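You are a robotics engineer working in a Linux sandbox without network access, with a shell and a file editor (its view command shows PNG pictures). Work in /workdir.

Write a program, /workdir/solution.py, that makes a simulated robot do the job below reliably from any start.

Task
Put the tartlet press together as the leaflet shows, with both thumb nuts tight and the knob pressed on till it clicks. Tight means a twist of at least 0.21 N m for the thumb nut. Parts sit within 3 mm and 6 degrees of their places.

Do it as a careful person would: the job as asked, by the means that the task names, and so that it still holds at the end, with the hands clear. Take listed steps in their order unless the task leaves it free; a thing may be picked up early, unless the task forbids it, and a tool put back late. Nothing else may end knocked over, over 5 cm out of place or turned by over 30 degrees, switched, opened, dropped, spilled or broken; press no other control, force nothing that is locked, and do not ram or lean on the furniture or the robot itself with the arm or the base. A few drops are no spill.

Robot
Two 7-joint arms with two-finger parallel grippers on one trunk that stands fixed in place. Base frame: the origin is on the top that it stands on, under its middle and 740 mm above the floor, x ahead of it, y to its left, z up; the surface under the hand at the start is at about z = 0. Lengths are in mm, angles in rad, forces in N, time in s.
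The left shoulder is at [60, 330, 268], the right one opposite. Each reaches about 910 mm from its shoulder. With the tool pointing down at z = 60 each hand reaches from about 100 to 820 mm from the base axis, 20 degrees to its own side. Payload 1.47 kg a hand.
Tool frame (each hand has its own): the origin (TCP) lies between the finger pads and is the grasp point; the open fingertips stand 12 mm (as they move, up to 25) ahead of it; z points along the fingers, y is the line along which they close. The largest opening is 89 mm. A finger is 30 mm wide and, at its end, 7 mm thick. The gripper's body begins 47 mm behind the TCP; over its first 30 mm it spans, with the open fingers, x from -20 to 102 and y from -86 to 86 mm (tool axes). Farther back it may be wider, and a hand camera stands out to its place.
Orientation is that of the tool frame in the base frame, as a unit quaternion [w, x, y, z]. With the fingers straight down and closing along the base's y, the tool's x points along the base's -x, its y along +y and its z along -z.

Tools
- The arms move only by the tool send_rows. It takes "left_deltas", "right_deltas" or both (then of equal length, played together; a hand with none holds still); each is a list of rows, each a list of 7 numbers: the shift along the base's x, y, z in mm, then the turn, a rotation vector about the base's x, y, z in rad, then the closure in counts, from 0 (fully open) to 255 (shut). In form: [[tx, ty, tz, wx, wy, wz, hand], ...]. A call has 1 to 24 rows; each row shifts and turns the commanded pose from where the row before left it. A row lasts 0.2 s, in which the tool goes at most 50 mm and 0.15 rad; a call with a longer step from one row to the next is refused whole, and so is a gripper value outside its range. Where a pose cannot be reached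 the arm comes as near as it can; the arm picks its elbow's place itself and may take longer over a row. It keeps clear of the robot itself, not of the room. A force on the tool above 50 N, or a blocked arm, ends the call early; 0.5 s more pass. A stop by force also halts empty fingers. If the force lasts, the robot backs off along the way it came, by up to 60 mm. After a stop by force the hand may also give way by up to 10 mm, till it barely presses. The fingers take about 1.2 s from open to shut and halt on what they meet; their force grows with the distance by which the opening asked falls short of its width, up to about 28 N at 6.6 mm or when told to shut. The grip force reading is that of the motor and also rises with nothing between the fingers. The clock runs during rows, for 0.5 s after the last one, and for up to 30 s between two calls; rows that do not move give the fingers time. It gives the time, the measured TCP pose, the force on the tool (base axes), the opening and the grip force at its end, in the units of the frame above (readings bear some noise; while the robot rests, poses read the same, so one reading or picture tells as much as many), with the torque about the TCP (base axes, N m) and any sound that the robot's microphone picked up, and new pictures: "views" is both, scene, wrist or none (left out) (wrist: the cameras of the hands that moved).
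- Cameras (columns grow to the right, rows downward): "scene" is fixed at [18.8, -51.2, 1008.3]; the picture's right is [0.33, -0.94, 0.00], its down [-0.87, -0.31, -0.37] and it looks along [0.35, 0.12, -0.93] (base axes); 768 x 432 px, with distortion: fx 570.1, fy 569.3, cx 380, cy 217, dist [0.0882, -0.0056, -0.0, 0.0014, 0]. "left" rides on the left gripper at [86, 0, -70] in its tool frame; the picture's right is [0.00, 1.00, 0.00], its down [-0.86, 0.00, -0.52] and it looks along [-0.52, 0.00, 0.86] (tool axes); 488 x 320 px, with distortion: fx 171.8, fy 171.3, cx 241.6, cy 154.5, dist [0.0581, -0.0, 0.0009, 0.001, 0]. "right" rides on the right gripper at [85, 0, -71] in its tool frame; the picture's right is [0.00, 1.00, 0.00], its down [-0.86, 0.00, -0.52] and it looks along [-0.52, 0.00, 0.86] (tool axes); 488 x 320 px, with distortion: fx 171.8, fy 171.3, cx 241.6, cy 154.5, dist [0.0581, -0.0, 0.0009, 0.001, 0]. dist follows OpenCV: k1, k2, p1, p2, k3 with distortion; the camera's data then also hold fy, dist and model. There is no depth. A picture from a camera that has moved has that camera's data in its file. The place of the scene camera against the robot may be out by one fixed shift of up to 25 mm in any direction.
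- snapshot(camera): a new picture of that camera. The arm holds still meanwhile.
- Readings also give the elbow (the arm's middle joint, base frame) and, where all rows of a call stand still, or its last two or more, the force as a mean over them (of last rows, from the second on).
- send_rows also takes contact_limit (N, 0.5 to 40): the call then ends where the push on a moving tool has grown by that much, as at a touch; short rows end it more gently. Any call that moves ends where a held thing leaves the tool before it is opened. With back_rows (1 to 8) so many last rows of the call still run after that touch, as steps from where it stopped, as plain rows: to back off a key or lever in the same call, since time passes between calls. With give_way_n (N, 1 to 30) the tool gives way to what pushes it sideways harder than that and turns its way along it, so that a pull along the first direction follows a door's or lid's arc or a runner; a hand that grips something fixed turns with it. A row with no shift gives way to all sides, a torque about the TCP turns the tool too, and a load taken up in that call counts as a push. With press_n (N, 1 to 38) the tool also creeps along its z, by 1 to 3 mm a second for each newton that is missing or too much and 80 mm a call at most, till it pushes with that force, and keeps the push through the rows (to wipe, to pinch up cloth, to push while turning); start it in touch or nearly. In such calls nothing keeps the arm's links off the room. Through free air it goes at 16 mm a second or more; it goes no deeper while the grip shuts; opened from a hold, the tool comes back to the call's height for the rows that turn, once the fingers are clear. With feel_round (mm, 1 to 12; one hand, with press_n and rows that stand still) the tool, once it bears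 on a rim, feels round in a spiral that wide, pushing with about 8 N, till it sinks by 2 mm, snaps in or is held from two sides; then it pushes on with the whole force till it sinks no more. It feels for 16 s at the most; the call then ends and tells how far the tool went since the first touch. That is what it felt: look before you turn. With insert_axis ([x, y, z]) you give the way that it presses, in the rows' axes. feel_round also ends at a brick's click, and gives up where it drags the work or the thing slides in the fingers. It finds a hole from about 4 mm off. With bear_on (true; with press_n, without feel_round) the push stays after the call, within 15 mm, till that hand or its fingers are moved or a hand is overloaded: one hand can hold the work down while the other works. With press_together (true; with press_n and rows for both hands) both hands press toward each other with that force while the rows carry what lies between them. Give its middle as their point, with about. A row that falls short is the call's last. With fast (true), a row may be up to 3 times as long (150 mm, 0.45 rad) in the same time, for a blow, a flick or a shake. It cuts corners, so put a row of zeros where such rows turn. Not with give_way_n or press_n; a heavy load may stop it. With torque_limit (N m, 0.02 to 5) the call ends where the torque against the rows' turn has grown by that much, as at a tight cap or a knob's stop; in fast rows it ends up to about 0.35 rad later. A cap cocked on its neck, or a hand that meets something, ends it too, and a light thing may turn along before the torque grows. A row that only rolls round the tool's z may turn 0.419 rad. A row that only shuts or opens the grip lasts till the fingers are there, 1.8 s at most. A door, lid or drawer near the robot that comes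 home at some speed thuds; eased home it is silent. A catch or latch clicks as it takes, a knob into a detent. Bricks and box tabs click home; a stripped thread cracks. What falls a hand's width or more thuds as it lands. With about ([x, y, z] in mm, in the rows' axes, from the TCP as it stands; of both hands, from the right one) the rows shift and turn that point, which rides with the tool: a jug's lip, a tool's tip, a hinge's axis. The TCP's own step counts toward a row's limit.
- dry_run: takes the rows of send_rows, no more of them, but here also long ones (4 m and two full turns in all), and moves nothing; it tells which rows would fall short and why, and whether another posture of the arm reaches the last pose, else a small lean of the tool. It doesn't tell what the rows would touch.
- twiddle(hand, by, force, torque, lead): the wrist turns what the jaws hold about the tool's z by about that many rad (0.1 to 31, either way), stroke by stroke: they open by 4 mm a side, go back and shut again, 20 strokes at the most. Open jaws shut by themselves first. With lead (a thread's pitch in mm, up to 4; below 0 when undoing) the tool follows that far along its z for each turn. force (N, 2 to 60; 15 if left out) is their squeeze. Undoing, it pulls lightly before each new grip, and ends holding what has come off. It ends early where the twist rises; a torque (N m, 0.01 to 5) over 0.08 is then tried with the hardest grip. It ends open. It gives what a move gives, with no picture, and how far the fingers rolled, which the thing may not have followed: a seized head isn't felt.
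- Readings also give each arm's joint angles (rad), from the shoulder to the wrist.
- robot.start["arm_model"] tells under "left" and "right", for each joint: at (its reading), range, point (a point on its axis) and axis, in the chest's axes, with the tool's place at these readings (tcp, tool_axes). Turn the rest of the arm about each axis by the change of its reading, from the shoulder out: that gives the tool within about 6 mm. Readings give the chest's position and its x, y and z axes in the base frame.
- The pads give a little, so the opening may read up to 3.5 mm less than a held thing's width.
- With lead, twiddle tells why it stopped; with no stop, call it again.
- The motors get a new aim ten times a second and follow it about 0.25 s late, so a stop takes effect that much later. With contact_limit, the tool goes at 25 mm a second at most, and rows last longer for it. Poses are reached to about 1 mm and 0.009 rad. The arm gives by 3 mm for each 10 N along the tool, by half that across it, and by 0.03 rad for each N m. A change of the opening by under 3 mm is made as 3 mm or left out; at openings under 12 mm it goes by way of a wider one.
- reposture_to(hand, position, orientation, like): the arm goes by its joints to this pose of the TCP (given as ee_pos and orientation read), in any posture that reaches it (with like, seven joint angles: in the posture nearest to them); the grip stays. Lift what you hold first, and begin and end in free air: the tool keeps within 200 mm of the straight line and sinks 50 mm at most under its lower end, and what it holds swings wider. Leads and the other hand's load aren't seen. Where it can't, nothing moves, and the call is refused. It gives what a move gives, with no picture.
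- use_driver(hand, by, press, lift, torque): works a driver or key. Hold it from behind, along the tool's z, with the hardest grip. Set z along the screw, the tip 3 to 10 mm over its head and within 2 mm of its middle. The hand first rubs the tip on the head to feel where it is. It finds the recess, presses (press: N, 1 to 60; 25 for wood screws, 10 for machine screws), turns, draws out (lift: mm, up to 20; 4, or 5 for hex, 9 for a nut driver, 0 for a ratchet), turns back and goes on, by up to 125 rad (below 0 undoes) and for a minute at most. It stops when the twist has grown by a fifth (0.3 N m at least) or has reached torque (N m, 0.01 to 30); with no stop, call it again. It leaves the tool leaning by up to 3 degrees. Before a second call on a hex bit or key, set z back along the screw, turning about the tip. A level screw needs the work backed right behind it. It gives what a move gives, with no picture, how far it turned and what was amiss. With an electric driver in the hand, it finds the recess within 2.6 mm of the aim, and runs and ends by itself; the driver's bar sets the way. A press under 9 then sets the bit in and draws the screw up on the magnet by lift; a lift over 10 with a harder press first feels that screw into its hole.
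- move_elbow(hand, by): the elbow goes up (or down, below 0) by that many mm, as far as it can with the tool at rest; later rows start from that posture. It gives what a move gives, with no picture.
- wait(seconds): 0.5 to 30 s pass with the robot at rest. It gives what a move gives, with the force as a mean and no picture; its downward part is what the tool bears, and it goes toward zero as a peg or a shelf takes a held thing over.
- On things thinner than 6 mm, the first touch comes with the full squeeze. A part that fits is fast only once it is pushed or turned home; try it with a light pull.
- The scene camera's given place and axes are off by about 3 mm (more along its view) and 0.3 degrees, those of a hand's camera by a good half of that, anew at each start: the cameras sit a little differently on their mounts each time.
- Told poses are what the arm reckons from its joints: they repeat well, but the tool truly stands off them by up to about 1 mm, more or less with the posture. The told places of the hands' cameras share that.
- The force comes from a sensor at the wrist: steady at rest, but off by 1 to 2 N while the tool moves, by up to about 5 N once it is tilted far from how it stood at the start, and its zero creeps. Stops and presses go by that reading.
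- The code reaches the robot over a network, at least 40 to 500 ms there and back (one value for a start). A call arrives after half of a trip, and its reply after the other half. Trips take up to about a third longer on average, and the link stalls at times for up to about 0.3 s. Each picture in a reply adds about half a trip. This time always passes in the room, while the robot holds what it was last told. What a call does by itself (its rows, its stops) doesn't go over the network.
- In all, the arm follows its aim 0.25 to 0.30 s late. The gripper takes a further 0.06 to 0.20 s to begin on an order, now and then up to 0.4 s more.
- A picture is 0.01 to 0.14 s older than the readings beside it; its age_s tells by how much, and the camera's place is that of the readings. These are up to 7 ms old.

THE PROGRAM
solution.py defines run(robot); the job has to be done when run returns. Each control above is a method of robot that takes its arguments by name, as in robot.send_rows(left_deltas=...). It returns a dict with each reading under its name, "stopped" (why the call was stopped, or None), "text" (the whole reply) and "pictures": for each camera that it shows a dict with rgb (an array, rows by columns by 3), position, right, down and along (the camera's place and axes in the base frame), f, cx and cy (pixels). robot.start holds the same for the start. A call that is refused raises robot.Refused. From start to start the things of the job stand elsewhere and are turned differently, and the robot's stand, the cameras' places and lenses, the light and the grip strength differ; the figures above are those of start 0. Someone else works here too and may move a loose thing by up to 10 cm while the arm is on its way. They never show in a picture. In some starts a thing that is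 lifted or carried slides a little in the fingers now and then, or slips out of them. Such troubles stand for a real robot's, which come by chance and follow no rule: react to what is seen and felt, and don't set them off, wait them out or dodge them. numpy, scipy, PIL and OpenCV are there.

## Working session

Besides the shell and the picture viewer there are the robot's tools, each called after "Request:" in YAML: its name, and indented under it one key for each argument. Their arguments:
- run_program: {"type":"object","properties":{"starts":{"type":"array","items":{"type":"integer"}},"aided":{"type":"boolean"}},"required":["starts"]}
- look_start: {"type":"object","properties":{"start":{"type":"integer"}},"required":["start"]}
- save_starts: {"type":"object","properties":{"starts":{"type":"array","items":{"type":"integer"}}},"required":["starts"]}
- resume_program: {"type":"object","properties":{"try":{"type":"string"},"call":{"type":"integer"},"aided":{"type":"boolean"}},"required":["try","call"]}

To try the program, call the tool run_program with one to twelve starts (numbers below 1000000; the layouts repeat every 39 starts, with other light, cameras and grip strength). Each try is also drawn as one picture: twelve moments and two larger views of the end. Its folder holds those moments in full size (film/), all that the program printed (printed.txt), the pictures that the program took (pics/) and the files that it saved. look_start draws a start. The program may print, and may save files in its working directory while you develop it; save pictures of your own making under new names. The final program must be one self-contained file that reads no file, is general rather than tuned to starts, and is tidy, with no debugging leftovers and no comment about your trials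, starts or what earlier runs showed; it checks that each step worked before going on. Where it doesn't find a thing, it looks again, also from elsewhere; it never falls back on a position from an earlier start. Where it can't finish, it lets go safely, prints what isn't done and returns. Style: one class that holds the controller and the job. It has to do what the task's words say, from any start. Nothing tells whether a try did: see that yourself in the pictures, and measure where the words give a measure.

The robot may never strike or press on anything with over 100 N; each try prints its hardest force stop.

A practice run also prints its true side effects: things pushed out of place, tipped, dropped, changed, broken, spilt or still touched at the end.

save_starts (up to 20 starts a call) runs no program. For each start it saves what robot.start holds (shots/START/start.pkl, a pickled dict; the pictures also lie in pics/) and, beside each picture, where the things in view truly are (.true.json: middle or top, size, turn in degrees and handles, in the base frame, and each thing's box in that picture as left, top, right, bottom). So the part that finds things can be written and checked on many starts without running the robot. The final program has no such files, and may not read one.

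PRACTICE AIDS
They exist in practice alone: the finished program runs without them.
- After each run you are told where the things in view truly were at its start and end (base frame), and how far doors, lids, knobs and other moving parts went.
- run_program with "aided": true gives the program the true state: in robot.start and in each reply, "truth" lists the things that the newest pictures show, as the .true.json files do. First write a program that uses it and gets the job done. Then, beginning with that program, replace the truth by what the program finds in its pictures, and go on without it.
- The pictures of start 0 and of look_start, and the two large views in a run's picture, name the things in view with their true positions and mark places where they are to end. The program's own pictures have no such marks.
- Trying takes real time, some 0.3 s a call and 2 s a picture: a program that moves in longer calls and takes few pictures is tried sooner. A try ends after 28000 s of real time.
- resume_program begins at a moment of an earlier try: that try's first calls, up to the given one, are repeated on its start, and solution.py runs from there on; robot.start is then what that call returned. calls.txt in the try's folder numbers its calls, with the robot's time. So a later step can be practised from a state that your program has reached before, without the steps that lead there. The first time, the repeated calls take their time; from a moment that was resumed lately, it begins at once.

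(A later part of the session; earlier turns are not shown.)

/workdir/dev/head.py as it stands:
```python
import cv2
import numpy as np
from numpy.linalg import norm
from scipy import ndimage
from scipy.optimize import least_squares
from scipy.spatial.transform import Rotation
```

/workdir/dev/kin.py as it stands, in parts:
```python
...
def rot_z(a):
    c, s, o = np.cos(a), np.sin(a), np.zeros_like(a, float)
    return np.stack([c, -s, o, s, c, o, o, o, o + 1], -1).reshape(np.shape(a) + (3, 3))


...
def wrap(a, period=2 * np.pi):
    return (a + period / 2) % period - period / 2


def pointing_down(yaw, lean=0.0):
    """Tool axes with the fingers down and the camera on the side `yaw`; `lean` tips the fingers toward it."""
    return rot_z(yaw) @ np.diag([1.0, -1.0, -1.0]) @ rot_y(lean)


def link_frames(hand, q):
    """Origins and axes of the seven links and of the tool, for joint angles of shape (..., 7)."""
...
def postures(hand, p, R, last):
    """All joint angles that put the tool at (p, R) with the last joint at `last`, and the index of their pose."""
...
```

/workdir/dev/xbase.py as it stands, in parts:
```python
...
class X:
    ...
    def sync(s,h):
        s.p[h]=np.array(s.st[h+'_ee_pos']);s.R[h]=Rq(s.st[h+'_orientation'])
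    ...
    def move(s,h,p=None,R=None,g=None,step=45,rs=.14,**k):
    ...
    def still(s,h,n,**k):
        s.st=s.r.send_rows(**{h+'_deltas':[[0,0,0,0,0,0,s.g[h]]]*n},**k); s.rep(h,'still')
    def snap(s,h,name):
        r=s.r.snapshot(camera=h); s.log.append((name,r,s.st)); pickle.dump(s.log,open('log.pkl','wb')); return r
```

```bash
cd /workdir; grep -v "^left_\|^right_\|^chest\|^clock\|^fingers\|^strokes\|^stopped" runs/005_start22/printed.txt | sed 's/(left hand): the force on the tool changed by as much as was asked; the commanded pose now lies on the row.s line, as far along as the tool got/TOUCH/; s/(.tartlet press base., .355.0, 201.0, 67.0., 0, .0.0, 133.0.),//; s/ None / /; s/ {}//' | grep -v "^goq\|250\.\] left" | cut -c1-230
```

```text
   q [ 0.24  0.11  0.24  1.16 -0.07  1.24 -1.62] [ 0.26  0.1   0.21  1.17 -0.06  1.24 -1.63] 1
   q [ 0.12 -0.1   0.12  0.88 -0.04  1.07 -0.81] [ 0.14 -0.1   0.1   0.89 -0.04  1.06 -0.81] 3
   q [ 0.  -0.3  0.   0.6  0.   0.9  0. ] [-0.02 -0.3   0.    0.61  0.02  0.9  -0.  ] 4
   q [-0.13 -0.65  0.    2.61  0.    1.19  0.  ] [-0.12 -0.65 -0.01  2.61 -0.01  1.19  0.  ] 6
[344. 367.  75.] left [344.3, 367.4, 75.0] F [0.0, 0.1, 0.3] T [-0.01, -0.01, 0.03] w 80.1 0.0 11.4
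[344. 367.  30.] left [343.3, 367.0, 30.0] F [-0.6, 0.0, 0.0] T [0.01, -0.07, 0.0] w 80.1 0.1 12.5
[344. 367.  30.] left [343.5, 367.2, 29.6] F [-0.3, -0.1, 0.4] T [0.0, -0.04, 0.01] w 57.7 27.6 14.5
   q [ 0.34 -0.53  0.06  2.46  0.03  1.2   1.8 ] [ 0.3  -0.53  0.09  2.46  0.05  1.21  1.78] 18
[355. 201.  70.] left [354.9, 200.9, 70.4] F [-0.2, 0.2, -0.7] T [-0.04, -0.04, 0.01] w 57.7 27.7 20.8
[355. 201.  35.] left [355.5, 200.9, 50.5] F [-0.8, 0.0, 0.9] T [0.03, -0.09, 0.0] w 57.7 27.3 stopped in row 7 TOUCH 23.1 {'stopped in row 7 (left hand)': "the force on the tool changed by as much as was asked; the commanded pose
[355.5 200.9  50.5] left [355.5, 200.9, 50.5] F [-0.5, -0.1, 0.4] T [0.03, -0.08, 0.01] w 75.3 0.1 24.6
[355.5 200.9 250. ] left [355.0, 200.4, 249.9] F [-0.2, 0.0, 0.1] T [0.01, -0.03, 0.0] w 75.3 0.1 26.2
[ ('press die', [355.0, 201.0, 33.0], 0, [21.0, 45.0])]
   q [-0.02  0.1   0.    1.91  0.    1.13  0.  ] [ 0.04  0.1  -0.05  1.92  0.    1.12 -0.  ] 28
[561. 338.  78.] left [561.3, 338.5, 78.5] F [0.0, -0.1, 0.5] T [0.02, -0.02, 0.01] w 75.3 0.0 30.7
[561. 338.  33.] left [561.1, 338.0, 32.7] F [0.1, -0.2, 0.3] T [0.02, 0.01, 0.02] w 75.3 0.1 32.0
[561. 338.  33.] left [561.1, 338.1, 32.8] F [0.0, -0.2, 0.5] T [0.05, 0.01, 0.02] w 54.0 17.7 33.4
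   q [ 0.34 -0.53  0.06  2.46  0.03  1.2   1.8 ] [ 0.31 -0.53  0.09  2.46  0.05  1.21  1.79] 37
[355. 201.  90.] left [354.8, 200.7, 89.6] F [0.1, -0.3, 0.1] T [0.04, 0.01, 0.02] w 54.0 17.3 39.6
[355. 201.  45.] left [355.1, 201.4, 67.3] F [-0.2, 0.1, 1.3] T [0.03, 0.05, 0.01] w 54.0 17.4 stopped in row 8 TOUCH 42.1 {'stopped in row 8 (left hand)': "the force on the tool changed by as much as was asked; the commanded pose
[355.1 201.4  67.3] left [355.1, 201.3, 67.3] F [0.2, -0.1, 0.6] T [0.02, 0.02, 0.02] w 69.7 0.1 43.5
[355.1 201.4 250. ] left [354.4, 200.9, 249.2] F [0.2, -0.5, -0.1] T [0.07, 0.02, 0.01] w 69.7 0.0 45.2
[ ('fluted tartlet tin', [355.0, 200.0, 44.0], 0, [33.0, 55.0])]
   q [-0.52 -0.24  0.    2.29  0.    1.09  0.  ] [-0.5  -0.24 -0.02  2.29 -0.    1.1   0.  ] 48
[404. 528. 155.] left [403.9, 527.8, 155.0] F [0.3, -0.3, 0.4] T [0.06, 0.03, 0.04] w 40.9 0.1 49.3
[404. 528. 110.] left [403.8, 528.3, 110.5] F [0.0, -0.1, 0.3] T [0.01, 0.0, 0.01] w 40.9 0.1 50.4
[404. 528. 110.] left [403.7, 528.0, 110.3] F [0.0, -0.2, 0.4] T [0.07, 0.03, 0.01] w 10.1 28.0 52.1
   q [ 0.34 -0.53  0.06  2.46  0.03  1.2   1.8 ] [ 0.31 -0.52  0.09  2.46  0.05  1.21  1.78] 57
[355. 201. 175.] left [355.0, 201.5, 174.6] F [0.0, -0.1, -1.2] T [0.03, 0.01, 0.03] w 10.1 27.9 57.7
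[355. 201. 120.] left [355.3, 201.0, 145.4] F [0.1, -0.2, 0.5] T [0.06, 0.05, 0.01] w 10.1 28.6 stopped in row 9 TOUCH 60.5 {'stopped in row 9 (left hand)': "the force on the tool changed by as much as was asked; the commanded pos
[355.3 201.  145.4] left [355.3, 201.1, 145.4] F [0.3, -0.2, 0.4] T [0.04, 0.05, 0.01] w 40.0 0.0 62.1
[355.3 201.  250. ] left [354.6, 201.1, 249.8] F [0.0, -0.5, 0.7] T [0.09, 0.01, 0.02] w 40.0 0.1 63.4
[ ('press punch', [355.0, 200.0, 93.0], 0, [35.0, 152.0])]
   q [-0.25  0.13  0.    1.88  0.    1.13  0.  ] [-0.16  0.14 -0.1   1.87  0.02  1.14 -0.01] 68
[554. 456. 135.] left [554.0, 456.3, 134.5] F [0.4, -0.2, 0.4] T [0.04, 0.04, 0.01] w 45.1 0.0 67.7
[554. 456.  90.] left [554.2, 455.8, 90.8] F [0.6, -0.3, 0.3] T [0.05, 0.06, 0.02] w 45.1 0.1 68.8
[554. 456.  90.] left [553.8, 456.0, 89.6] F [0.3, 0.4, 0.2] T [0.03, 0.03, 0.02] w 19.6 27.5 70.5
   q [ 0.55 -0.58  0.04  2.5   0.03  1.22  1.4 ] [ 0.55 -0.58  0.05  2.5   0.02  1.22  1.4 ] 77
[312.7 155.7 220. ] left [313.0, 155.3, 219.9] F [0.2, 0.0, -0.9] T [0.01, 0.03, 0.02] w 19.6 27.8 75.6
[312.7 155.7  85. ] left [312.6, 156.1, 98.2] F [-0.2, 0.3, 0.2] T [0.01, 0.02, 0.0] w 19.3 27.4 stopped in row 8 TOUCH 83.5 {'stopped in row 8 (left hand)': "the force on the tool changed by as much as was asked; the commanded po
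[312.6 156.1  98.2] left [312.6, 156.1, 98.2] F [0.4, -0.1, -0.1] T [0.02, 0.05, 0.02] w 40.9 0.1 85.2
[312.6 156.1 250. ] left [312.9, 155.3, 250.7] F [0.5, 0.2, 0.3] T [-0.02, 0.07, 0.01] w 40.9 0.0 86.8
[ ('spacer sleeve', [313.0, 156.0, 61.0], 0, [21.0, 101.0]), ('spacer sleeve', [493.0, 402.0, 52.0], 0, [12.0, 92.0])]
   q [-0.17 -0.1   0.    2.14  0.    1.1   0.  ] [-0.13 -0.09 -0.04  2.14 -0.01  1.1   0.  ] 101
[494. 403. 135.] left [494.3, 403.0, 135.1] F [0.0, 0.0, 0.6] T [0.0, -0.01, 0.02] w 44.8 0.0 90.8
[494. 403.  90.] left [494.2, 403.1, 90.1] F [0.2, -0.2, 0.2] T [0.03, 0.03, 0.02] w 44.8 0.1 91.9
[494. 403.  90.] left [493.9, 403.0, 89.6] F [0.2, 0.2, 0.5] T [0.06, 0.04, 0.02] w 19.3 27.7 93.8
   q [ 0.35 -0.43 -0.09  2.39 -0.04  1.18  1.1 ] [ 0.32 -0.44 -0.06  2.4  -0.03  1.18  1.09] 113
[397.3 246.3 220. ] left [397.4, 246.2, 220.7] F [0.3, 0.0, -0.7] T [0.0, 0.05, 0.01] w 19.3 28.1 98.6
[397.3 246.3  85. ] left [397.5, 247.5, 159.2] F [1.0, 1.9, -0.5] T [0.08, 0.05, 0.01] w 19.3 28.2 stopped in row 17 TOUCH 102.9 {'stopped in row 17 (left hand)': "the force on the tool changed by as much as was asked; the command
[397.5 247.5 159.2] left [397.9, 246.2, 158.9] F [0.5, -0.3, 0.3] T [0.04, 0.06, 0.01] w 40.3 0.1 104.8
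[397.5 247.5 250. ] left [396.9, 246.9, 249.7] F [0.3, 0.1, 0.0] T [0.0, 0.04, 0.0] w 40.3 0.0 106.0
[ ('spacer sleeve', [313.0, 156.0, 61.0], 0, [21.0, 101.0]), ('spacer sleeve', [398.0, 247.0, 61.0], 0, [21.0, 101.0])]
   q [ 1.15  0.44  0.1   1.46 -0.05  1.25  0.4 ] [ 1.14  0.44  0.11  1.45 -0.05  1.25  0.4 ] 134
[ 261. -232.   72.] left [260.5, -232.0, 72.6] F [0.4, 0.0, 0.2] T [0.0, 0.05, 0.01] w 60.5 0.0 111.2
[ 261. -232.   27.] left [260.7, -231.6, 26.9] F [0.3, -0.1, -0.3] T [0.02, 0.04, 0.0] w 60.5 0.1 112.4
[ 261. -232.   27.] left [260.9, -232.1, 27.4] F [0.6, -0.1, 1.1] T [0.14, 0.14, 0.01] w 33.9 28.0 114.1
   q [ 0.34 -0.53  0.06  2.46  0.03  1.2   1.2 ] [ 0.32 -0.53  0.09  2.47  0.04  1.2   1.2 ] 154
[355. 201. 190.] left [355.1, 200.3, 190.5] F [0.5, -0.2, -2.2] T [0.04, 0.07, 0.02] w 33.9 28.1 120.8
[355. 201. 110.] left [354.7, 201.0, 137.1] F [0.7, 0.0, -1.4] T [0.02, 0.1, 0.01] w 33.9 28.1 stopped in row 15 TOUCH 124.7 {'stopped in row 15 (left hand)': "the force on the tool changed by as much as was asked; the commanded p
[354.7 201.  137.1] left [354.6, 201.2, 137.0] F [0.5, 0.0, 0.4] T [0.0, 0.07, 0.01] w 54.9 0.0 127.0
[354.7 201.  250. ] left [355.0, 200.6, 249.1] F [0.5, -0.4, 0.4] T [0.06, 0.07, 0.01] w 54.9 0.1 128.2
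[ ('press bridge', [355.0, 201.0, 109.0], 0, [101.0, 117.0])]
   q [ 0.51 -0.15  0.    2.2   0.    1.09  0.  ] [ 0.5  -0.15  0.01  2.2   0.    1.1  -0.  ] 177
[429. 123.  72.] left [429.1, 123.1, 72.5] F [0.8, 0.1, 0.2] T [0.01, 0.11, 0.03] w 54.9 0.1 132.1
[429. 123.  27.] left [429.2, 122.6, 27.2] F [0.3, 0.3, 0.5] T [-0.06, 0.06, 0.01] w 54.9 0.0 133.2
[429. 123.  27.] left [428.8, 123.2, 27.3] F [0.5, 0.2, 0.9] T [-0.03, 0.04, 0.01] w 28.8 27.9 134.8
   q [ 0.6  -0.58  0.    2.5   0.    1.22  1.2 ] [ 0.58 -0.58  0.03  2.51  0.01  1.22  1.18] 191
[312.7 155.7 170. ] left [312.9, 155.7, 170.1] F [0.4, 0.0, -0.7] T [0.0, 0.06, 0.01] w 28.3 28.0 140.1
[312.7 155.7 140. ] left [312.8, 155.8, 159.5] F [-0.3, 0.5, 0.2] T [0.04, 0.07, 0.03] w 28.3 27.6 stopped in row 5 TOUCH 142.1 {'stopped in row 5 (left hand)': "the force on the tool changed by as much as was asked; the commanded
[('thumb nut', [313.0, 155.0, 139.0], 0, [132.0, 146.0]), ('thumb nut', [339.0, -64.0, 7.0], 0, [0.0, 14.0])]
twiddle left [313.3, 156.6, 156.9] F [0.5, 0.2, 0.2] T [-0.02, 0.08, 0.01] w 43.1 0.0 208.1 {'fingers rolled': 20.595, 'strokes': 7}
[ ('thumb nut', [312.0, 156.0, 128.0], 0, [121.0, 135.0]), ('thumb nut', [339.0, -64.0, 7.0], 0, [0.0, 14.0])]
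twiddle left [313.0, 156.8, 154.3] F [0.6, 0.3, 0.8] T [-0.04, 0.08, 0.02] w 42.0 0.1 269.9 {'fingers rolled': 15.533, 'strokes': 6}
[ ('thumb nut', [312.0, 156.0, 125.0], 0, [118.0, 132.0]), ('thumb nut', [339.0, -64.0, 7.0], 0, [0.0, 14.0])]
twiddle left [313.3, 155.4, 157.5] F [0.1, 0.3, 0.8] T [-0.04, 0.03, 0.02] w 0.0 20.0 the grip shut on nothing 318.2 {'fingers rolled': 6.754, 'strokes': 4}
[ ('thumb nut', [312.0, 156.0, 124.0], 0, [117.0, 131.0]), ('thumb nut', [339.0, -64.0, 7.0], 0, [0.0, 14.0])]
[313.3 155.4 157.5] left [313.4, 155.4, 157.7] F [0.2, 0.5, 0.7] T [-0.08, 0.03, 0.02] w 50.4 0.0 320.1
[313.3 155.4 250. ] left [312.5, 156.1, 250.1] F [0.7, 0.5, 0.4] T [-0.08, 0.1, 0.0] w 50.4 0.0 321.4
   q [ 0.95  0.04 -0.    1.98  0.    1.11  0.  ] [ 0.9   0.04  0.05  1.99 -0.    1.11  0.  ] 401
[339. -64.  72.] left [339.6, -64.4, 72.9] F [0.1, 0.1, 0.3] T [0.0, 0.0, 0.02] w 55.7 0.1 326.0
[339. -64.  27.] left [339.2, -63.9, 27.1] F [0.6, 0.5, 0.5] T [-0.07, 0.09, 0.01] w 55.7 0.1 327.2
[339. -64.  27.] left [339.4, -63.8, 27.3] F [0.8, 0.6, 0.9] T [-0.07, 0.08, 0.01] w 28.3 28.0 328.9
   q [ 0.24 -0.43  0.    2.39  0.    1.18  1.2 ] [ 0.23 -0.43  0.01  2.39  0.    1.18  1.2 ] 408
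[397.3 246.3 170. ] left [397.9, 246.2, 170.7] F [0.2, 0.2, -0.1] T [-0.02, 0.01, 0.02] w 28.3 27.8 334.0
[397.3 246.3 140. ] left [398.1, 246.6, 159.2] F [0.7, 0.5, 0.1] T [-0.07, 0.1, 0.02] w 28.3 28.2 stopped in row 6 TOUCH 336.0 {'stopped in row 6 (left hand)': "the force on the tool changed by as much as was asked; the commanded 
[('thumb nut', [312.0, 156.0, 124.0], 0, [117.0, 131.0]), ('thumb nut', [398.0, 245.0, 139.0], 2, [131.0, 147.0])]
twiddle left [397.7, 246.8, 155.5] F [0.3, 0.5, 0.6] T [-0.08, 0.03, 0.01] w 43.1 0.1 402.2 {'fingers rolled': 20.42, 'strokes': 7}
[ ('thumb nut', [312.0, 156.0, 124.0], 0, [117.0, 131.0]), ('thumb nut', [397.0, 246.0, 128.0], 0, [121.0, 135.0])]
twiddle left [397.5, 248.0, 152.7] F [0.5, 0.5, 1.0] T [-0.06, 0.06, 0.02] w 42.0 0.1 464.2 {'fingers rolled': 15.708, 'strokes': 6}
[ ('thumb nut', [312.0, 156.0, 124.0], 0, [117.0, 131.0]), ('thumb nut', [397.0, 246.0, 125.0], 0, [118.0, 132.0])]
twiddle left [397.8, 246.9, 151.4] F [0.3, 0.2, 0.4] T [-0.02, 0.03, 0.01] w 42.0 0.0 the twist at the wrist rose to the torque asked for 509.4 {'fingers rolled': 6.336, 'strokes': 5}
[ ('thumb nut', [312.0, 156.0, 124.0], 0, [117.0, 131.0]), ('thumb nut', [397.0, 246.0, 124.0], 0, [117.0, 131.0])]
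[397.8 246.9 151.4] left [397.8, 246.9, 151.4] F [0.4, 0.1, 0.4] T [-0.01, 0.04, 0.01] w 50.1 0.1 510.9
[397.8 246.9 250. ] left [396.8, 247.5, 249.6] F [0.3, 0.5, 0.4] T [-0.07, 0.04, 0.01] w 50.1 0.0 512.1
572.2816104888916
```

```bash
cd /workdir; python3 -c "
import pickle,cv2,numpy as np
L=pickle.load(open('runs/005_start22/log.pkl','rb'))
ims=[]
for n,r,_ in L:
    im=list(r['pictures'].values())[0]['rgb'][40:300,114:374,::-1].copy();cv2.putText(im,n[-14:],(3,14),0,.5,(0,255,255),1);ims.append(im)
print(len(ims))
while len(ims)%6: ims.append(im*0)
cv2.imwrite('tmp/b.png',np.vstack([np.hstack(ims[k:k+6]) for k in range(0,len(ims),6)]))
"
```

```text
33
```

View /workdir/tmp/b.png

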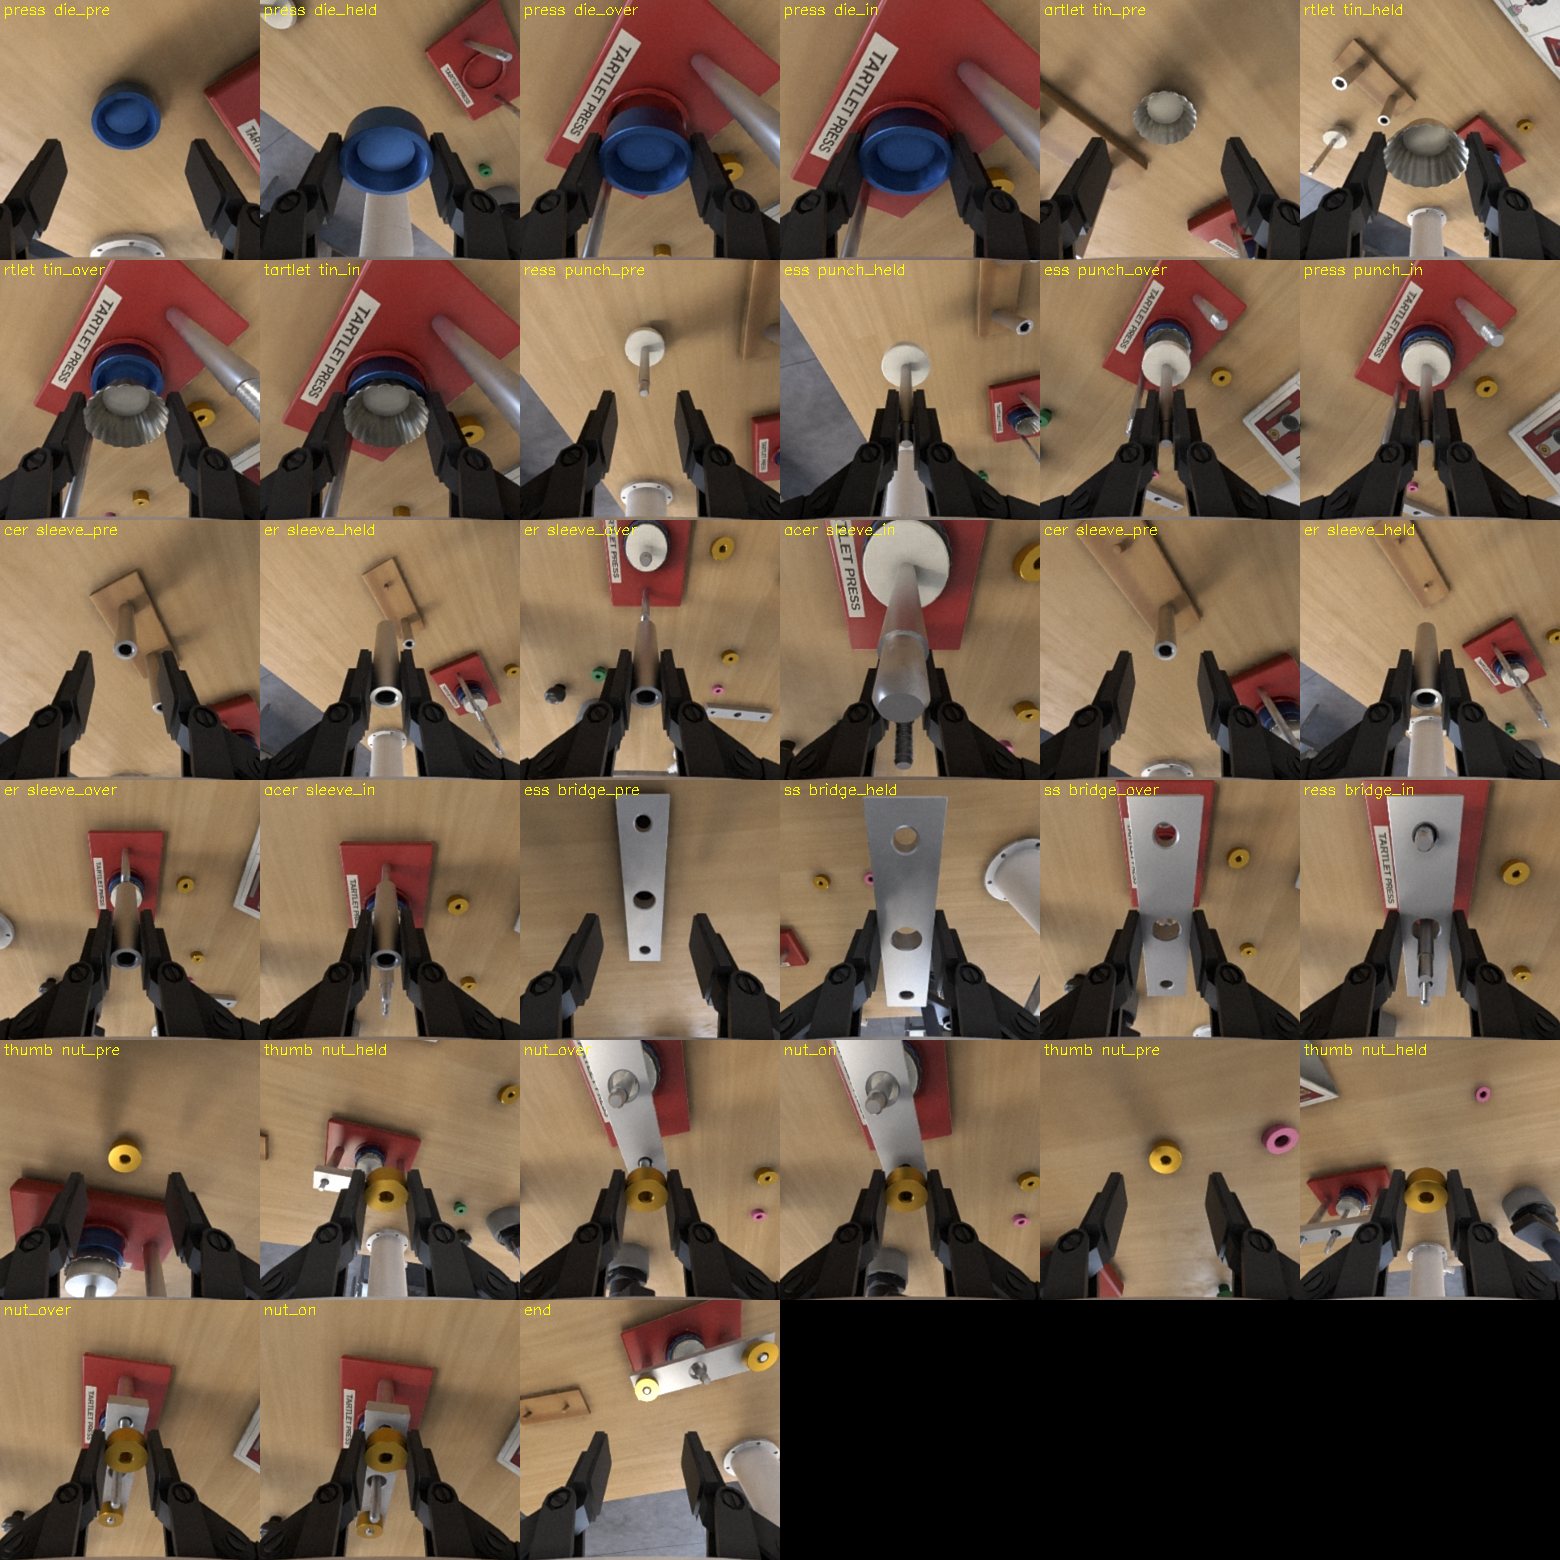

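```bash
cd /workdir; cat dev/head.py dev/kin.py dev/xbase.py > solution.py; cat >> solution.py <<'E'
def run(robot):
    x=X(robot);L='left';t0=time.time()
    rep=x.rep; x.rep=lambda *a:None
    T={}
    for t in robot.start['truth']: T.setdefault(t['name'],[]).append(t)
    B=np.array(T['tartlet press base'][0]['centre'][:2])+[0,-.2];by=np.radians(T['tartlet press base'][0]['yaw']);u=np.array([np.cos(by),np.sin(by)])
    def goq(h,q):
        p,R=link_frames(h,q)[7];w=Rotation.from_matrix(R).as_quat()
        x.st=robot.reposture_to(hand=h,position=p.tolist(),orientation=[w[3],*w[:3]],like=[float(a) for a in q]);x.sync(h)
        x.p[h]=p;x.R[h]=Rotation.from_matrix(R)
    def go(p,yaw,h=L):
        last=np.linspace(-2.9,2.9,59);q,_=postures(h,np.tile(p,(59,1)),np.tile(pointing_down(yaw),(59,1,1)),last)
        goq(h,q[np.argmin(abs(q[:,2])+abs(q[:,4])+2*(q[:,5]<0))])
    def az(p): return np.arctan2(p[1]-330,p[0]-60)
    def near(y,ref,per=np.pi): return ref+wrap(y-ref,per)
    def truth(names):
        r=x.snap(L,'t_'+names[0])
        print('  TRUTH',[ (t['name'][-6:],t['centre'],t['yaw'],t['tilt'],t['foot_top_z']) for t in r['truth'] if t['name'] in names and norm(t['centre'][:2]-B)<100])
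    def short(tag):
        st=x.st;print(tag,'z',st['left_ee_pos'],'F',st['left_contact_force'],'T',st['left_torque'],'w',st['left_gripper_width'],(st['stopped'] or '')[:160].replace('the force on the tool changed by as much as was asked; the commanded pose now lies on the row\'s line, as far along as the tool got','TOUCH'),st['clock'],{k:v for k,v in st.items() if not(k.startswith(('left_','right_','chest','left joints','right joints','stopped')) or k in('truth','text','pictures','clock'))})
    q=np.array(x.st['right_joint angles']);q1=np.array([0,-.3,0,.6,0,.9,0])
    for k in (1,2,3): goq('right',q+(q1-q)*k/3)
    def cnt(w): return int(round(np.clip((88.8-w)/.35,0,255)))
    def pick(name,i,z,wo,yaw=None,g=255):
        print('==',name)
        p=np.array(T[name][i]['centre'][:2]);yaw=az(p) if yaw is None else yaw
        go([*p,230],yaw);x.move(L,[*p,z+45],g=cnt(wo));x.move(L,[*p,z]);x.move(L,g=g);short('grip');x.move(L,[*p,250])
    def probe(p,yaw,z0,z1,offs,lim=8):
        go([*p,250],yaw)
        for o in offs:
            d=rot_z(yaw)[:2,:2]@o
            x.move(L,[*(p+d),z0]);x.move(L,[*(p+d),z1],step=2,contact_limit=lim);short(f'off {o}');x.move(L,[None,None,z0])
    def finish(name,p,z0,z1,wo,lim=8):
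        x.move(L,[*p,z0]);x.move(L,[*p,z1],step=4,contact_limit=lim);short('end');x.move(L,g=cnt(wo));x.move(L,[None,None,250]);truth([name,'tartlet press base'])
    def feel(p,yaw,o,z0,z1,n=8):
        d=rot_z(yaw)[:2,:2]@o
        x.move(L,[*(p+d),z0]);x.move(L,[*(p+d),z1],step=2,contact_limit=3);short(f'feel {o}')
        x.still(L,2,press_n=n,feel_round=5);x.sync(L);short('felt')
    yb=near(by,az(B))+.6;ya=yb-.6
    O=[(1.5,0),(0,-2.5),(-3.5,0)]
    pick('press die',0,30,80);probe(B,yb,62,48,O);finish('press die',B,62,45,75)
    pick('fluted tartlet tin',0,36.5,75,g=cnt(50));probe(B,yb,85,65,[(2.5,0),(0,-4)],4);finish('fluted tartlet tin',B,85,60,70)
    pick('press punch',0,92,40);finish_p=B;go([*B,250],yb);finish('press punch',B,150,115,40)
    for i in (0,1):
        pick('spacer sleeve',i,92,45);p=B+u*62*(1-2*i);y=ya+1.2
        if i==0: probe(p,y,217,203,O,5)
        else: go([*p,250],y);feel(p,y,(3,2),217,205,5);truth(['spacer sleeve']);p=x.p[L][:2]
        finish('spacer sleeve',p,x.p[L][2],90,40,12)
    yr=np.radians(T['press bridge'][0]['yaw']);
    pick('press bridge',0,27,60,near(yr,az(T['press bridge'][0]['centre'])));probe(B,ya,182,150,O,5);truth(['press bridge','press punch']);finish('press bridge',B,182,120,55,12)
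    for i in (0,1):
        p=B+u*62*(1-2*i)+(0,1.5*i)
        pick('thumb nut',i,27,55)
        go([*p,250],az(p)+2.9);x.move(L,[*p,166]);x.move(L,[*p,140],step=2,contact_limit=4);short('on');truth(['thumb nut'])
        for k in range(11):
            x.st=robot.send_rows(left_deltas=[[0,0,-2*.4/6.283 if 0 else 0,0,0,-.4,255]]*14,torque_limit=0.3,press_n=3);short('turn');print('   q7',x.st['left_joint angles'][6],x.st.get("left joints allow a turn about the tool's z of"))
            stop=x.st['stopped'];x.sync(L)
            if k<3 or stop: truth(['thumb nut','tartlet press base'])
            if stop: break
            x.move(L,g=cnt(38))
            x.st=robot.send_rows(left_deltas=[[0,0,0,0,0,.4,cnt(38)]]*14);x.sync(L);x.move(L,g=255);short('back')
        x.move(L,g=cnt(50));x.move(L,[None,None,250])
    pick('guide bush',0,38.5,55);probe(B,yb+.9,194,178,O,5);truth(['guide bush','press punch']);finish('guide bush',B,194,135,50)
    pick('stop ring',0,27,50);probe(B,yb+.9,182,168,O,5);finish('stop ring',B,182,145,50)
    pick('palm knob',0,38,62,yaw=az([1,120])+2.6);probe(B,yb+.9,193,175,O,4);x.move(L,[*B,193]);x.move(L,[*B,165],step=2,contact_limit=4);short('knob')
    for n in (8,14,20,28,36):
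        x.still(L,4,press_n=n);x.sync(L);short(f'press {n}')
    print(x.st['text'][-300:])
    truth(['palm knob','press punch','stop ring','guide bush']);x.move(L,g=cnt(62));x.move(L,[None,None,260]);truth(['palm knob'])
    print(time.time()-t0)
E
```

```text
(no output)
```

Request:
run_program:
  starts: [22]
  aided: true

```text
start 22: the program ran to its end; ended at 472 s after 263 calls; force stops 0; side effects: none; picture: runs/006_start22/film.png
truly, at the start (base frame, mm): tartlet press base middle [355.0, 201.0, 67.0], turned -133.0 degrees; press die middle [344.0, 367.0, 12.0], turned 111.0 degrees; fluted tartlet tin middle [561.0, 338.0, 11.0], turned 155.0 degrees; press punch middle [404.0, 528.0, 58.0], turned -172.0 degrees; spacer sleeve middle [554.0, 456.0, 52.0], turned -139.0 degrees; spacer sleeve middle [494.0, 403.0, 52.0], turned -139.0 degrees; press bridge middle [261.0, -232.0, 8.0], turned 131.0 degrees; guide bush middle [113.0, 91.0, 12.0], turned -71.0 degrees; stop ring middle [270.0, -133.0, 5.0], turned 33.0 degrees; thumb nut middle [429.0, 123.0, 7.0], turned 30.0 degrees; thumb nut middle [339.0, -64.0, 7.0], turned -27.0 degrees; palm knob middle [1.0, 120.0, 18.0], turned 102.0 degrees; leaflet middle [677.0, 116.0, 133.0], turned -130.0 degrees; peg rack middle [524.0, 429.0, 17.0], turned -139.0 degrees
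truly, at the end (base frame, mm): tartlet press base middle [355.0, 201.0, 67.0], turned -133.0 degrees; press die middle [355.0, 201.0, 33.0], turned -177.0 degrees; fluted tartlet tin middle [356.0, 200.0, 44.0], turned -132.0 degrees; press punch middle [425.0, 447.0, 58.0], turned -155.0 degrees; spacer sleeve middle [312.0, 156.0, 61.0], turned -28.0 degrees; spacer sleeve middle [397.0, 246.0, 61.0], turned -28.0 degrees; press bridge middle [355.0, 200.0, 109.0], turned -133.0 degrees; guide bush middle [355.0, 200.0, 117.0], turned 148.0 degrees; stop ring middle [361.0, 197.0, 134.0], turned -128.0 degrees; thumb nut middle [312.0, 156.0, 124.0], turned -143.0 degrees; thumb nut middle [397.0, 246.0, 124.0], turned -161.0 degrees; palm knob middle [358.0, 198.0, 156.0], turned -171.0 degrees; leaflet middle [677.0, 116.0, 133.0], turned -130.0 degrees; peg rack middle [523.0, 428.0, 17.0], turned -139.0 degrees
67.0], -133.0, 0, [0.0, 133.0]), ('e bush', [355.0, 201.0, 117.0], 148.0, 0, [105.0, 128.0])]
== stop ring
grip z [270.2, -132.9, 26.6] F [0.4, 0.5, 1.0] T [-0.05, 0.07, 0.02] w 23.5  409.7 {}
off (1.5, 0) z [354.4, 202.1, 167.9] F [0.3, 0.3, 0.6] T [-0.03, 0.03, 0.01] w 23.5  418.5 {}
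off (0, -2.5) z [357.2, 202.1, 167.6] F [0.3, 0.5, 0.5] T [-0.07, 0.02, 0.02] w 23.5  422.3 {}
off (-3.5, 0) z [358.0, 197.8, 167.9] F [0.3, 0.6, 0.4] T [-0.09, 0.03, 0.01] w 23.5  426.1 {}
end z [356.0, 200.3, 155.3] F [0.6, 0.5, 1.3] T [-0.04, 0.03, 0.02] w 23.5 stopped in row 10 (left hand): the force on the tool changed by as much as was asked; the commanded pose now lies on the row's line, as far along as the tool go 430.5 {}
  TRUTH [('s base', [355.0, 201.0, 67.0], -133.0, 0, [0.0, 133.0]), ('p ring', [356.0, 199.0, 134.0], -128.0, 0, [128.0, 139.0])]
== palm knob
grip z [1.6, 120.3, 38.5] F [0.8, 0.3, 0.9] T [-0.05, 0.08, 0.01] w 41.2  440.5 {}
off (1.5, 0) z [354.3, 200.9, 181.5] F [0.3, 0.5, 1.1] T [-0.08, 0.06, 0.01] w 41.2 stopped in row 9 (left hand): TOUCH 449.0 {}
off (0, -2.5) z [356.8, 202.4, 181.6] F [0.3, 0.4, 0.8] T [-0.09, 0.08, 0.01] w 41.2 stopped in row 8 (left hand): TOUCH 453.2 {}
off (-3.5, 0) z [357.1, 198.6, 181.5] F [0.5, 0.6, 1.2] T [-0.1, 0.04, 0.0] w 41.2 stopped in row 8 (left hand): TOUCH 457.3 {}
knob z [355.2, 200.7, 181.6] F [-0.1, 0.4, 0.8] T [-0.07, 0.01, 0.02] w 41.2 stopped in row 9 (left hand): TOUCH 461.4 {}
press 8 z [355.2, 200.6, 181.5] F [-0.9, 1.9, 7.8] T [-0.08, 0.04, 0.02] w 41.2  462.8 {}
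press 14 z [355.7, 200.6, 181.4] F [-3.4, 1.0, 13.8] T [-0.11, 0.15, 0.01] w 41.2  464.3 {}
press 20 z [357.3, 200.2, 181.4] F [-5.1, 2.2, 21.1] T [-0.07, 0.26, 0.02] w 41.2  465.8 {}
press 28 z [358.4, 199.3, 181.0] F [-4.6, 3.0, 27.1] T [-0.08, 0.18, 0.01] w 41.2  467.3 {}
press 36 z [359.0, 198.7, 173.3] F [-2.7, 2.0, 28.6] T [-0.09, 0.16, 0.01] w 40.9  468.8 {}
asp_force: 0.1
right_joint angles: [-0.014, -0.305, -0.002, 0.611, 0.021, 0.894, -0.009]
right_elbow: [21.9, -329.8, 563.1]
left joints allow a turn about the tool's z of: [6.283, -1.047]
chest position: [-0.0, 0.0, 268.1]
chest axes: [[1.0, 0.0, 0.0003], [0.0, 1.0, 0.0002], [-0.0003, -0.0002, 1.0]]
  TRUTH [('e bush', [355.0, 200.0, 117.0], 148.0, 0, [105.0, 129.0]), ('p ring', [361.0, 197.0, 134.0], -128.0, 1, [128.0, 139.0]), ('m knob', [359.0, 198.0, 156.0], -171.0, 1, [139.0, 174.0])]
  TRUTH [('m knob', [358.0, 198.0, 156.0], -171.0, 0, [139.0, 174.0])]
444.64359498023987
```

```bash
cd /workdir; grep -v "^left_\|^right_\|^chest\|^clock" runs/006_start22/printed.txt | sed 's/stopped in row [0-9]* (left hand): the force on the tool changed.*tool go/TOUCH/; s/stopped in row [0-9]* (left hand)://; s/(.s base., .355.0, 201.0, 67.0., -133.0, 0, .0.0, 133.0.),//; s/ {}//' | head -135 | cut -c1-250 | awk '!/q7/ || NR%5==0'
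```

```text
== press die
grip z [343.8, 367.1, 29.8] F [0.1, 0.0, 0.5] T [0.01, 0.02, 0.0] w 57.7  13.6
off (1.5, 0) z [355.1, 202.4, 51.0] F [-0.2, -0.1, 0.7] T [0.0, 0.0, 0.01] w 57.7  TOUCH 22.1
off (0, -2.5) z [357.3, 200.2, 56.6] F [-1.0, 0.3, 0.3] T [0.03, -0.05, 0.01] w 57.7  TOUCH 25.6
off (-3.5, 0) z [355.2, 197.8, 56.4] F [-0.2, 0.1, -0.8] T [-0.01, -0.03, 0.01] w 57.7  TOUCH 29.2
end z [354.8, 200.3, 54.9] F [-0.1, -0.2, -0.8] T [0.03, -0.02, 0.02] w 57.7  TOUCH 32.5
  TRUTH [ ('ss die', [355.0, 201.0, 33.0], -178.0, 0, [21.0, 45.0])]
== fluted tartlet tin
grip z [560.6, 337.7, 36.5] F [0.2, 0.0, 0.9] T [0.01, 0.03, 0.02] w 54.0  42.4
off (2.5, 0) z [355.7, 203.3, 69.3] F [-0.3, -0.3, 1.1] T [0.04, -0.01, 0.02] w 53.5 TOUCH 51.3
off (0, -4) z [358.0, 200.9, 72.1] F [-0.5, 0.1, 0.3] T [0.02, 0.01, 0.02] w 53.5  TOUCH 55.3
end z [356.0, 200.5, 69.2] F [0.0, 0.0, 0.1] T [0.01, 0.0, 0.01] w 53.2  TOUCH 59.2
  TRUTH [ ('et tin', [356.0, 200.0, 44.0], -132.0, 0, [33.0, 55.0])]
== press punch
grip z [403.5, 527.5, 91.5] F [0.4, -0.4, 0.3] T [0.0, 0.01, 0.02] w 10.1  69.1
end z [423.1, 412.8, 118.6] F [0.0, -0.4, 0.3] T [0.07, 0.0, 0.01] w 0.0  76.1
  TRUTH [('s base', [355.0, 201.0, 67.0], -133.0, 0, [0.0, 133.0])]
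== spacer sleeve
grip z [553.8, 455.6, 92.0] F [0.1, 0.4, 0.7] T [0.03, 0.03, 0.02] w 19.6  84.9
off (1.5, 0) z [312.1, 156.9, 202.6] F [0.4, -0.2, -0.7] T [0.03, 0.05, 0.01] w 19.3  93.2
off (0, -2.5) z [314.7, 156.8, 203.1] F [0.1, -0.2, -0.9] T [0.05, 0.08, 0.02] w 19.3  97.0
off (-3.5, 0) z [314.4, 151.4, 213.0] F [0.2, -0.2, 0.5] T [0.03, 0.09, 0.01] w 19.3  TOUCH 100.3
end z [312.6, 157.0, 101.0] F [-0.3, 0.4, 0.8] T [-0.01, 0.02, 0.01] w 19.3  TOUCH 109.7
  TRUTH [ ('sleeve', [312.0, 156.0, 61.0], -28.0, 0, [21.0, 101.0])]
== spacer sleeve
grip z [494.2, 402.6, 91.9] F [0.5, 0.1, 0.4] T [0.02, 0.07, 0.01] w 18.8  120.3
feel (3, 2) z [394.5, 247.7, 211.5] F [1.0, 0.1, -0.8] T [0.04, 0.01, 0.01] w 18.8  TOUCH 127.9
felt z [395.8, 248.5, 145.9] F [5.1, 0.8, 0.6] T [0.07, -0.08, 0.02] w 18.8  140.5
  TRUTH [('sleeve', [312.0, 156.0, 61.0], -28.0, 0, [21.0, 101.0]), ('sleeve', [397.0, 246.0, 106.0], -29.0, 1, [66.0, 146.0])]
end z [396.1, 248.3, 100.8] F [2.7, 1.5, 0.0] T [-0.01, 0.01, 0.03] w 18.8 TOUCH 145.0
  TRUTH [ ('sleeve', [312.0, 156.0, 61.0], -28.0, 0, [21.0, 101.0]), ('sleeve', [397.0, 246.0, 61.0], -28.0, 0, [21.0, 101.0])]
== press bridge
grip z [261.0, -232.0, 27.7] F [-0.1, 1.7, 4.7] T [0.31, 0.09, 0.03] w 33.9  156.4
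off (1.5, 0) z [355.8, 201.3, 150.7] F [0.6, 0.2, -1.7] T [-0.02, 0.08, 0.02] w 33.9  165.2
off (0, -2.5) z [357.5, 198.8, 165.9] F [0.6, -0.2, -1.6] T [0.04, 0.1, 0.02] w 33.9 TOUCH 170.6
off (-3.5, 0) z [352.8, 198.3, 166.0] F [0.3, 0.0, -2.0] T [0.03, 0.05, 0.02] w 33.9 TOUCH 175.1
  TRUTH [('bridge', [352.0, 198.0, 157.0], -133.0, 0, [148.0, 165.0])]
end z [354.7, 201.3, 134.0] F [0.6, 0.8, -1.2] T [0.05, 0.08, -0.03] w 33.9 TOUCH 180.7
  TRUTH [ ('bridge', [355.0, 201.0, 109.0], -133.0, 0, [101.0, 117.0])]
== thumb nut
grip z [429.4, 123.2, 27.1] F [0.5, 0.0, 0.6] T [0.04, 0.03, 0.02] w 28.8  189.9
on z [313.2, 155.9, 159.4] F [0.6, 0.1, -0.2] T [-0.02, 0.08, 0.01] w 28.3  TOUCH 198.4
  TRUTH [('mb nut', [313.0, 155.0, 139.0], -164.0, 1, [132.0, 147.0])]
turn z [313.5, 157.2, 152.7] F [-1.0, 6.4, 2.5] T [0.14, 0.02, 0.02] w 27.7  202.5
   q7 -2.253 [1.222, -6.283]
  TRUTH [ ('mb nut', [313.0, 156.0, 132.0], -117.0, 5, [124.0, 141.0])]
back z [313.3, 155.6, 153.1] F [2.6, 1.6, 0.6] T [0.01, 0.05, 0.04] w 28.0  209.3
turn z [314.2, 157.3, 152.2] F [3.8, 5.8, 1.8] T [0.22, -0.07, 0.02] w 27.7  213.2
  TRUTH [ ('mb nut', [312.0, 156.0, 130.0], -80.0, 0, [123.0, 137.0])]
back z [313.4, 155.7, 151.5] F [2.4, 1.6, 0.3] T [0.02, 0.05, 0.03] w 28.0  219.8
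turn z [314.3, 157.2, 150.4] F [3.3, 5.1, 1.4] T [0.21, -0.02, 0.03] w 27.7  223.7
  TRUTH [ ('mb nut', [312.0, 156.0, 129.0], -44.0, 0, [122.0, 136.0])]
back z [313.4, 155.7, 150.4] F [1.2, 1.1, 0.0] T [0.01, 0.01, 0.04] w 28.0  230.3
turn z [314.6, 157.1, 149.3] F [2.4, 7.7, 4.0] T [-0.04, 0.02, 0.02] w 27.7  234.2
back z [313.2, 155.6, 148.4] F [0.4, 0.0, 0.5] T [0.0, 0.02, 0.04] w 28.0  240.8
turn z [314.0, 157.0, 147.2] F [3.3, 5.6, 1.8] T [0.11, -0.01, 0.03] w 27.7  244.7
   q7 -2.484 [1.222, -6.283]
back z [313.3, 155.4, 146.8] F [0.0, 0.2, 0.4] T [0.0, -0.04, 0.05] w 28.0  251.1
turn z [314.3, 156.9, 145.7] F [3.3, 4.6, 0.9] T [-0.06, 0.06, -0.02] w 27.7  255.0
back z [313.3, 155.5, 146.0] F [1.2, 0.8, 0.5] T [0.03, 0.05, 0.04] w 28.0  261.4
turn z [314.4, 156.7, 144.7] F [3.2, 5.2, 1.3] T [-0.03, -0.01, 0.0] w 27.7  265.3
back z [313.4, 155.1, 144.8] F [0.0, 0.0, 0.6] T [-0.04, 0.03, 0.03] w 28.0  271.9
turn z [312.7, 156.8, 143.7] F [-1.5, -2.4, 1.3] T [-0.01, 0.13, 0.11] w 28.0  the torque grew by the amount asked; the commanded pose is now the measured one 275.3
  TRUTH [ ('mb nut', [312.0, 156.0, 124.0], -143.0, 0, [117.0, 131.0])]
== thumb nut
grip z [339.9, -64.1, 26.7] F [0.7, 0.7, 0.8] T [-0.03, 0.05, 0.02] w 28.3  284.8
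on z [398.0, 247.8, 158.9] F [0.4, 0.5, -0.2] T [-0.08, 0.05, 0.01] w 27.7  TOUCH 293.7
  TRUTH [('mb nut', [312.0, 156.0, 124.0], -143.0, 0, [117.0, 131.0]), ('mb nut', [399.0, 246.0, 139.0], -172.0, 8, [130.0, 149.0])]
turn z [397.2, 247.4, 152.5] F [-2.6, 0.5, 1.8] T [0.02, 0.07, 0.01] w 27.7  298.0
  TRUTH [ ('mb nut', [312.0, 156.0, 124.0], -143.0, 0, [117.0, 131.0]), ('mb nut', [398.0, 246.0, 133.0], -133.0, 6, [124.0, 142.0])]
back z [397.5, 247.3, 152.8] F [-1.1, -1.8, 1.4] T [-0.09, 0.08, 0.03] w 28.0  304.2
turn z [397.4, 247.4, 151.8] F [0.7, -0.4, 0.6] T [-0.04, 0.04, 0.04] w 27.7  308.1
   q7 -2.505 [1.222, -6.283]
  TRUTH [ ('mb nut', [312.0, 156.0, 124.0], -143.0, 0, [117.0, 131.0]), ('mb nut', [397.0, 246.0, 130.0], -95.0, 0, [123.0, 137.0])]
back z [398.0, 246.8, 150.8] F [-0.6, -2.2, 1.3] T [-0.07, 0.08, 0.05] w 28.0  314.3
turn z [397.6, 247.5, 149.9] F [0.4, 0.1, 1.7] T [0.0, 0.08, 0.01] w 27.7  318.2
  TRUTH [ ('mb nut', [312.0, 156.0, 124.0], -143.0, 0, [117.0, 131.0]), ('mb nut', [397.0, 246.0, 129.0], -59.0, 0, [122.0, 136.0])]
back z [397.3, 247.1, 149.5] F [-0.9, -2.1, 0.7] T [-0.06, 0.08, 0.04] w 28.0  324.4
turn z [397.2, 247.4, 148.0] F [-1.1, -0.1, 3.1] T [-0.03, 0.05, 0.04] w 27.7  328.3
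back z [397.3, 246.9, 147.4] F [-0.7, -1.7, 1.0] T [-0.11, 0.11, 0.05] w 28.0  334.5
turn z [397.2, 247.4, 146.4] F [-3.2, 0.8, 4.1] T [-0.09, 0.07, 0.04] w 27.7  338.6
back z [397.3, 247.0, 146.0] F [-0.8, -1.9, 0.6] T [-0.1, 0.07, 0.05] w 28.0  345.0
turn z [397.0, 247.4, 145.1] F [-2.4, 0.0, 2.8] T [-0.03, 0.02, 0.04] w 27.7  348.9
back z [397.4, 247.0, 144.8] F [-0.9, -1.8, 1.2] T [-0.14, 0.04, 0.04] w 28.0  354.8
turn z [397.2, 247.4, 143.9] F [-1.2, 0.5, 3.5] T [-0.03, 0.04, 0.03] w 27.7  358.7
back z [397.4, 247.0, 143.5] F [-1.2, -1.9, 1.2] T [-0.11, 0.03, 0.05] w 28.0  364.8
turn z [397.4, 247.1, 142.2] F [0.1, 0.6, 1.0] T [-0.13, -0.01, 0.04] w 28.0  the torque grew by the amount asked; the commanded pose is now the measured one 368.2
   q7 -1.332 [2.443, -5.236]
  TRUTH [ ('mb nut', [312.0, 156.0, 124.0], -143.0, 0, [117.0, 131.0]), ('mb nut', [397.0, 246.0, 124.0], -161.0, 0, [117.0, 131.0])]
== guide bush
grip z [113.2, 91.4, 38.3] F [0.4, 0.3, 0.9] T [-0.04, 0.05, 0.01] w 29.7  377.1
off (1.5, 0) z [354.3, 201.6, 177.9] F [0.5, 0.4, 0.6] T [-0.06, 0.07, 0.01] w 28.8  386.0
off (0, -2.5) z [357.9, 202.6, 178.1] F [0.5, 0.5, 0.5] T [-0.07, 0.07, 0.02] w 28.8  390.0
off (-3.5, 0) z [358.1, 198.3, 177.7] F [0.0, 0.9, 0.9] T [-0.13, -0.01, 0.01] w 28.8  393.9
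  TRUTH [('e bush', [358.0, 197.0, 168.0], 148.0, 0, [156.0, 179.0])]
end z [355.6, 200.7, 154.0] F [-0.7, 0.9, 1.1] T [-0.06, 0.01, 0.01] w 28.8 TOUCH 399.0
  TRUTH [ ('e bush', [355.0, 201.0, 117.0], 148.0, 0, [105.0, 128.0])]
== stop ring
grip z [270.2, -132.9, 26.6] F [0.4, 0.5, 1.0] T [-0.05, 0.07, 0.02] w 23.5  409.7
off (1.5, 0) z [354.4, 202.1, 167.9] F [0.3, 0.3, 0.6] T [-0.03, 0.03, 0.01] w 23.5  418.5
off (0, -2.5) z [357.2, 202.1, 167.6] F [0.3, 0.5, 0.5] T [-0.07, 0.02, 0.02] w 23.5  422.3
off (-3.5, 0) z [358.0, 197.8, 167.9] F [0.3, 0.6, 0.4] T [-0.09, 0.03, 0.01] w 23.5  426.1
end z [356.0, 200.3, 155.3] F [0.6, 0.5, 1.3] T [-0.04, 0.03, 0.02] w 23.5 TOUCH 430.5
  TRUTH [ ('p ring', [356.0, 199.0, 134.0], -128.0, 0, [128.0, 139.0])]
== palm knob
grip z [1.6, 120.3, 38.5] F [0.8, 0.3, 0.9] T [-0.05, 0.08, 0.01] w 41.2  440.5
off (1.5, 0) z [354.3, 200.9, 181.5] F [0.3, 0.5, 1.1] T [-0.08, 0.06, 0.01] w 41.2  TOUCH 449.0
off (0, -2.5) z [356.8, 202.4, 181.6] F [0.3, 0.4, 0.8] T [-0.09, 0.08, 0.01] w 41.2  TOUCH 453.2
off (-3.5, 0) z [357.1, 198.6, 181.5] F [0.5, 0.6, 1.2] T [-0.1, 0.04, 0.0] w 41.2  TOUCH 457.3
knob z [355.2, 200.7, 181.6] F [-0.1, 0.4, 0.8] T [-0.07, 0.01, 0.02] w 41.2  TOUCH 461.4
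press 8 z [355.2, 200.6, 181.5] F [-0.9, 1.9, 7.8] T [-0.08, 0.04, 0.02] w 41.2  462.8
press 14 z [355.7, 200.6, 181.4] F [-3.4, 1.0, 13.8] T [-0.11, 0.15, 0.01] w 41.2  464.3
press 20 z [357.3, 200.2, 181.4] F [-5.1, 2.2, 21.1] T [-0.07, 0.26, 0.02] w 41.2  465.8
press 28 z [358.4, 199.3, 181.0] F [-4.6, 3.0, 27.1] T [-0.08, 0.18, 0.01] w 41.2  467.3
press 36 z [359.0, 198.7, 173.3] F [-2.7, 2.0, 28.6] T [-0.09, 0.16, 0.01] w 40.9  468.8
asp_force: 0.1
left joints allow a turn about the tool's z of: [6.283, -1.047]
  TRUTH [('e bush', [355.0, 200.0, 117.0], 148.0, 0, [105.0, 129.0]), ('p ring', [361.0, 197.0, 134.0], -128.0, 1, [128.0, 139.0]), ('m knob', [359.0, 198.0, 156.0], -171.0, 1, [139.0, 174.0])]
  TRUTH [('m knob', [358.0, 198.0, 156.0], -171.0, 0, [139.0, 174.0])]
444.64359498023987
```

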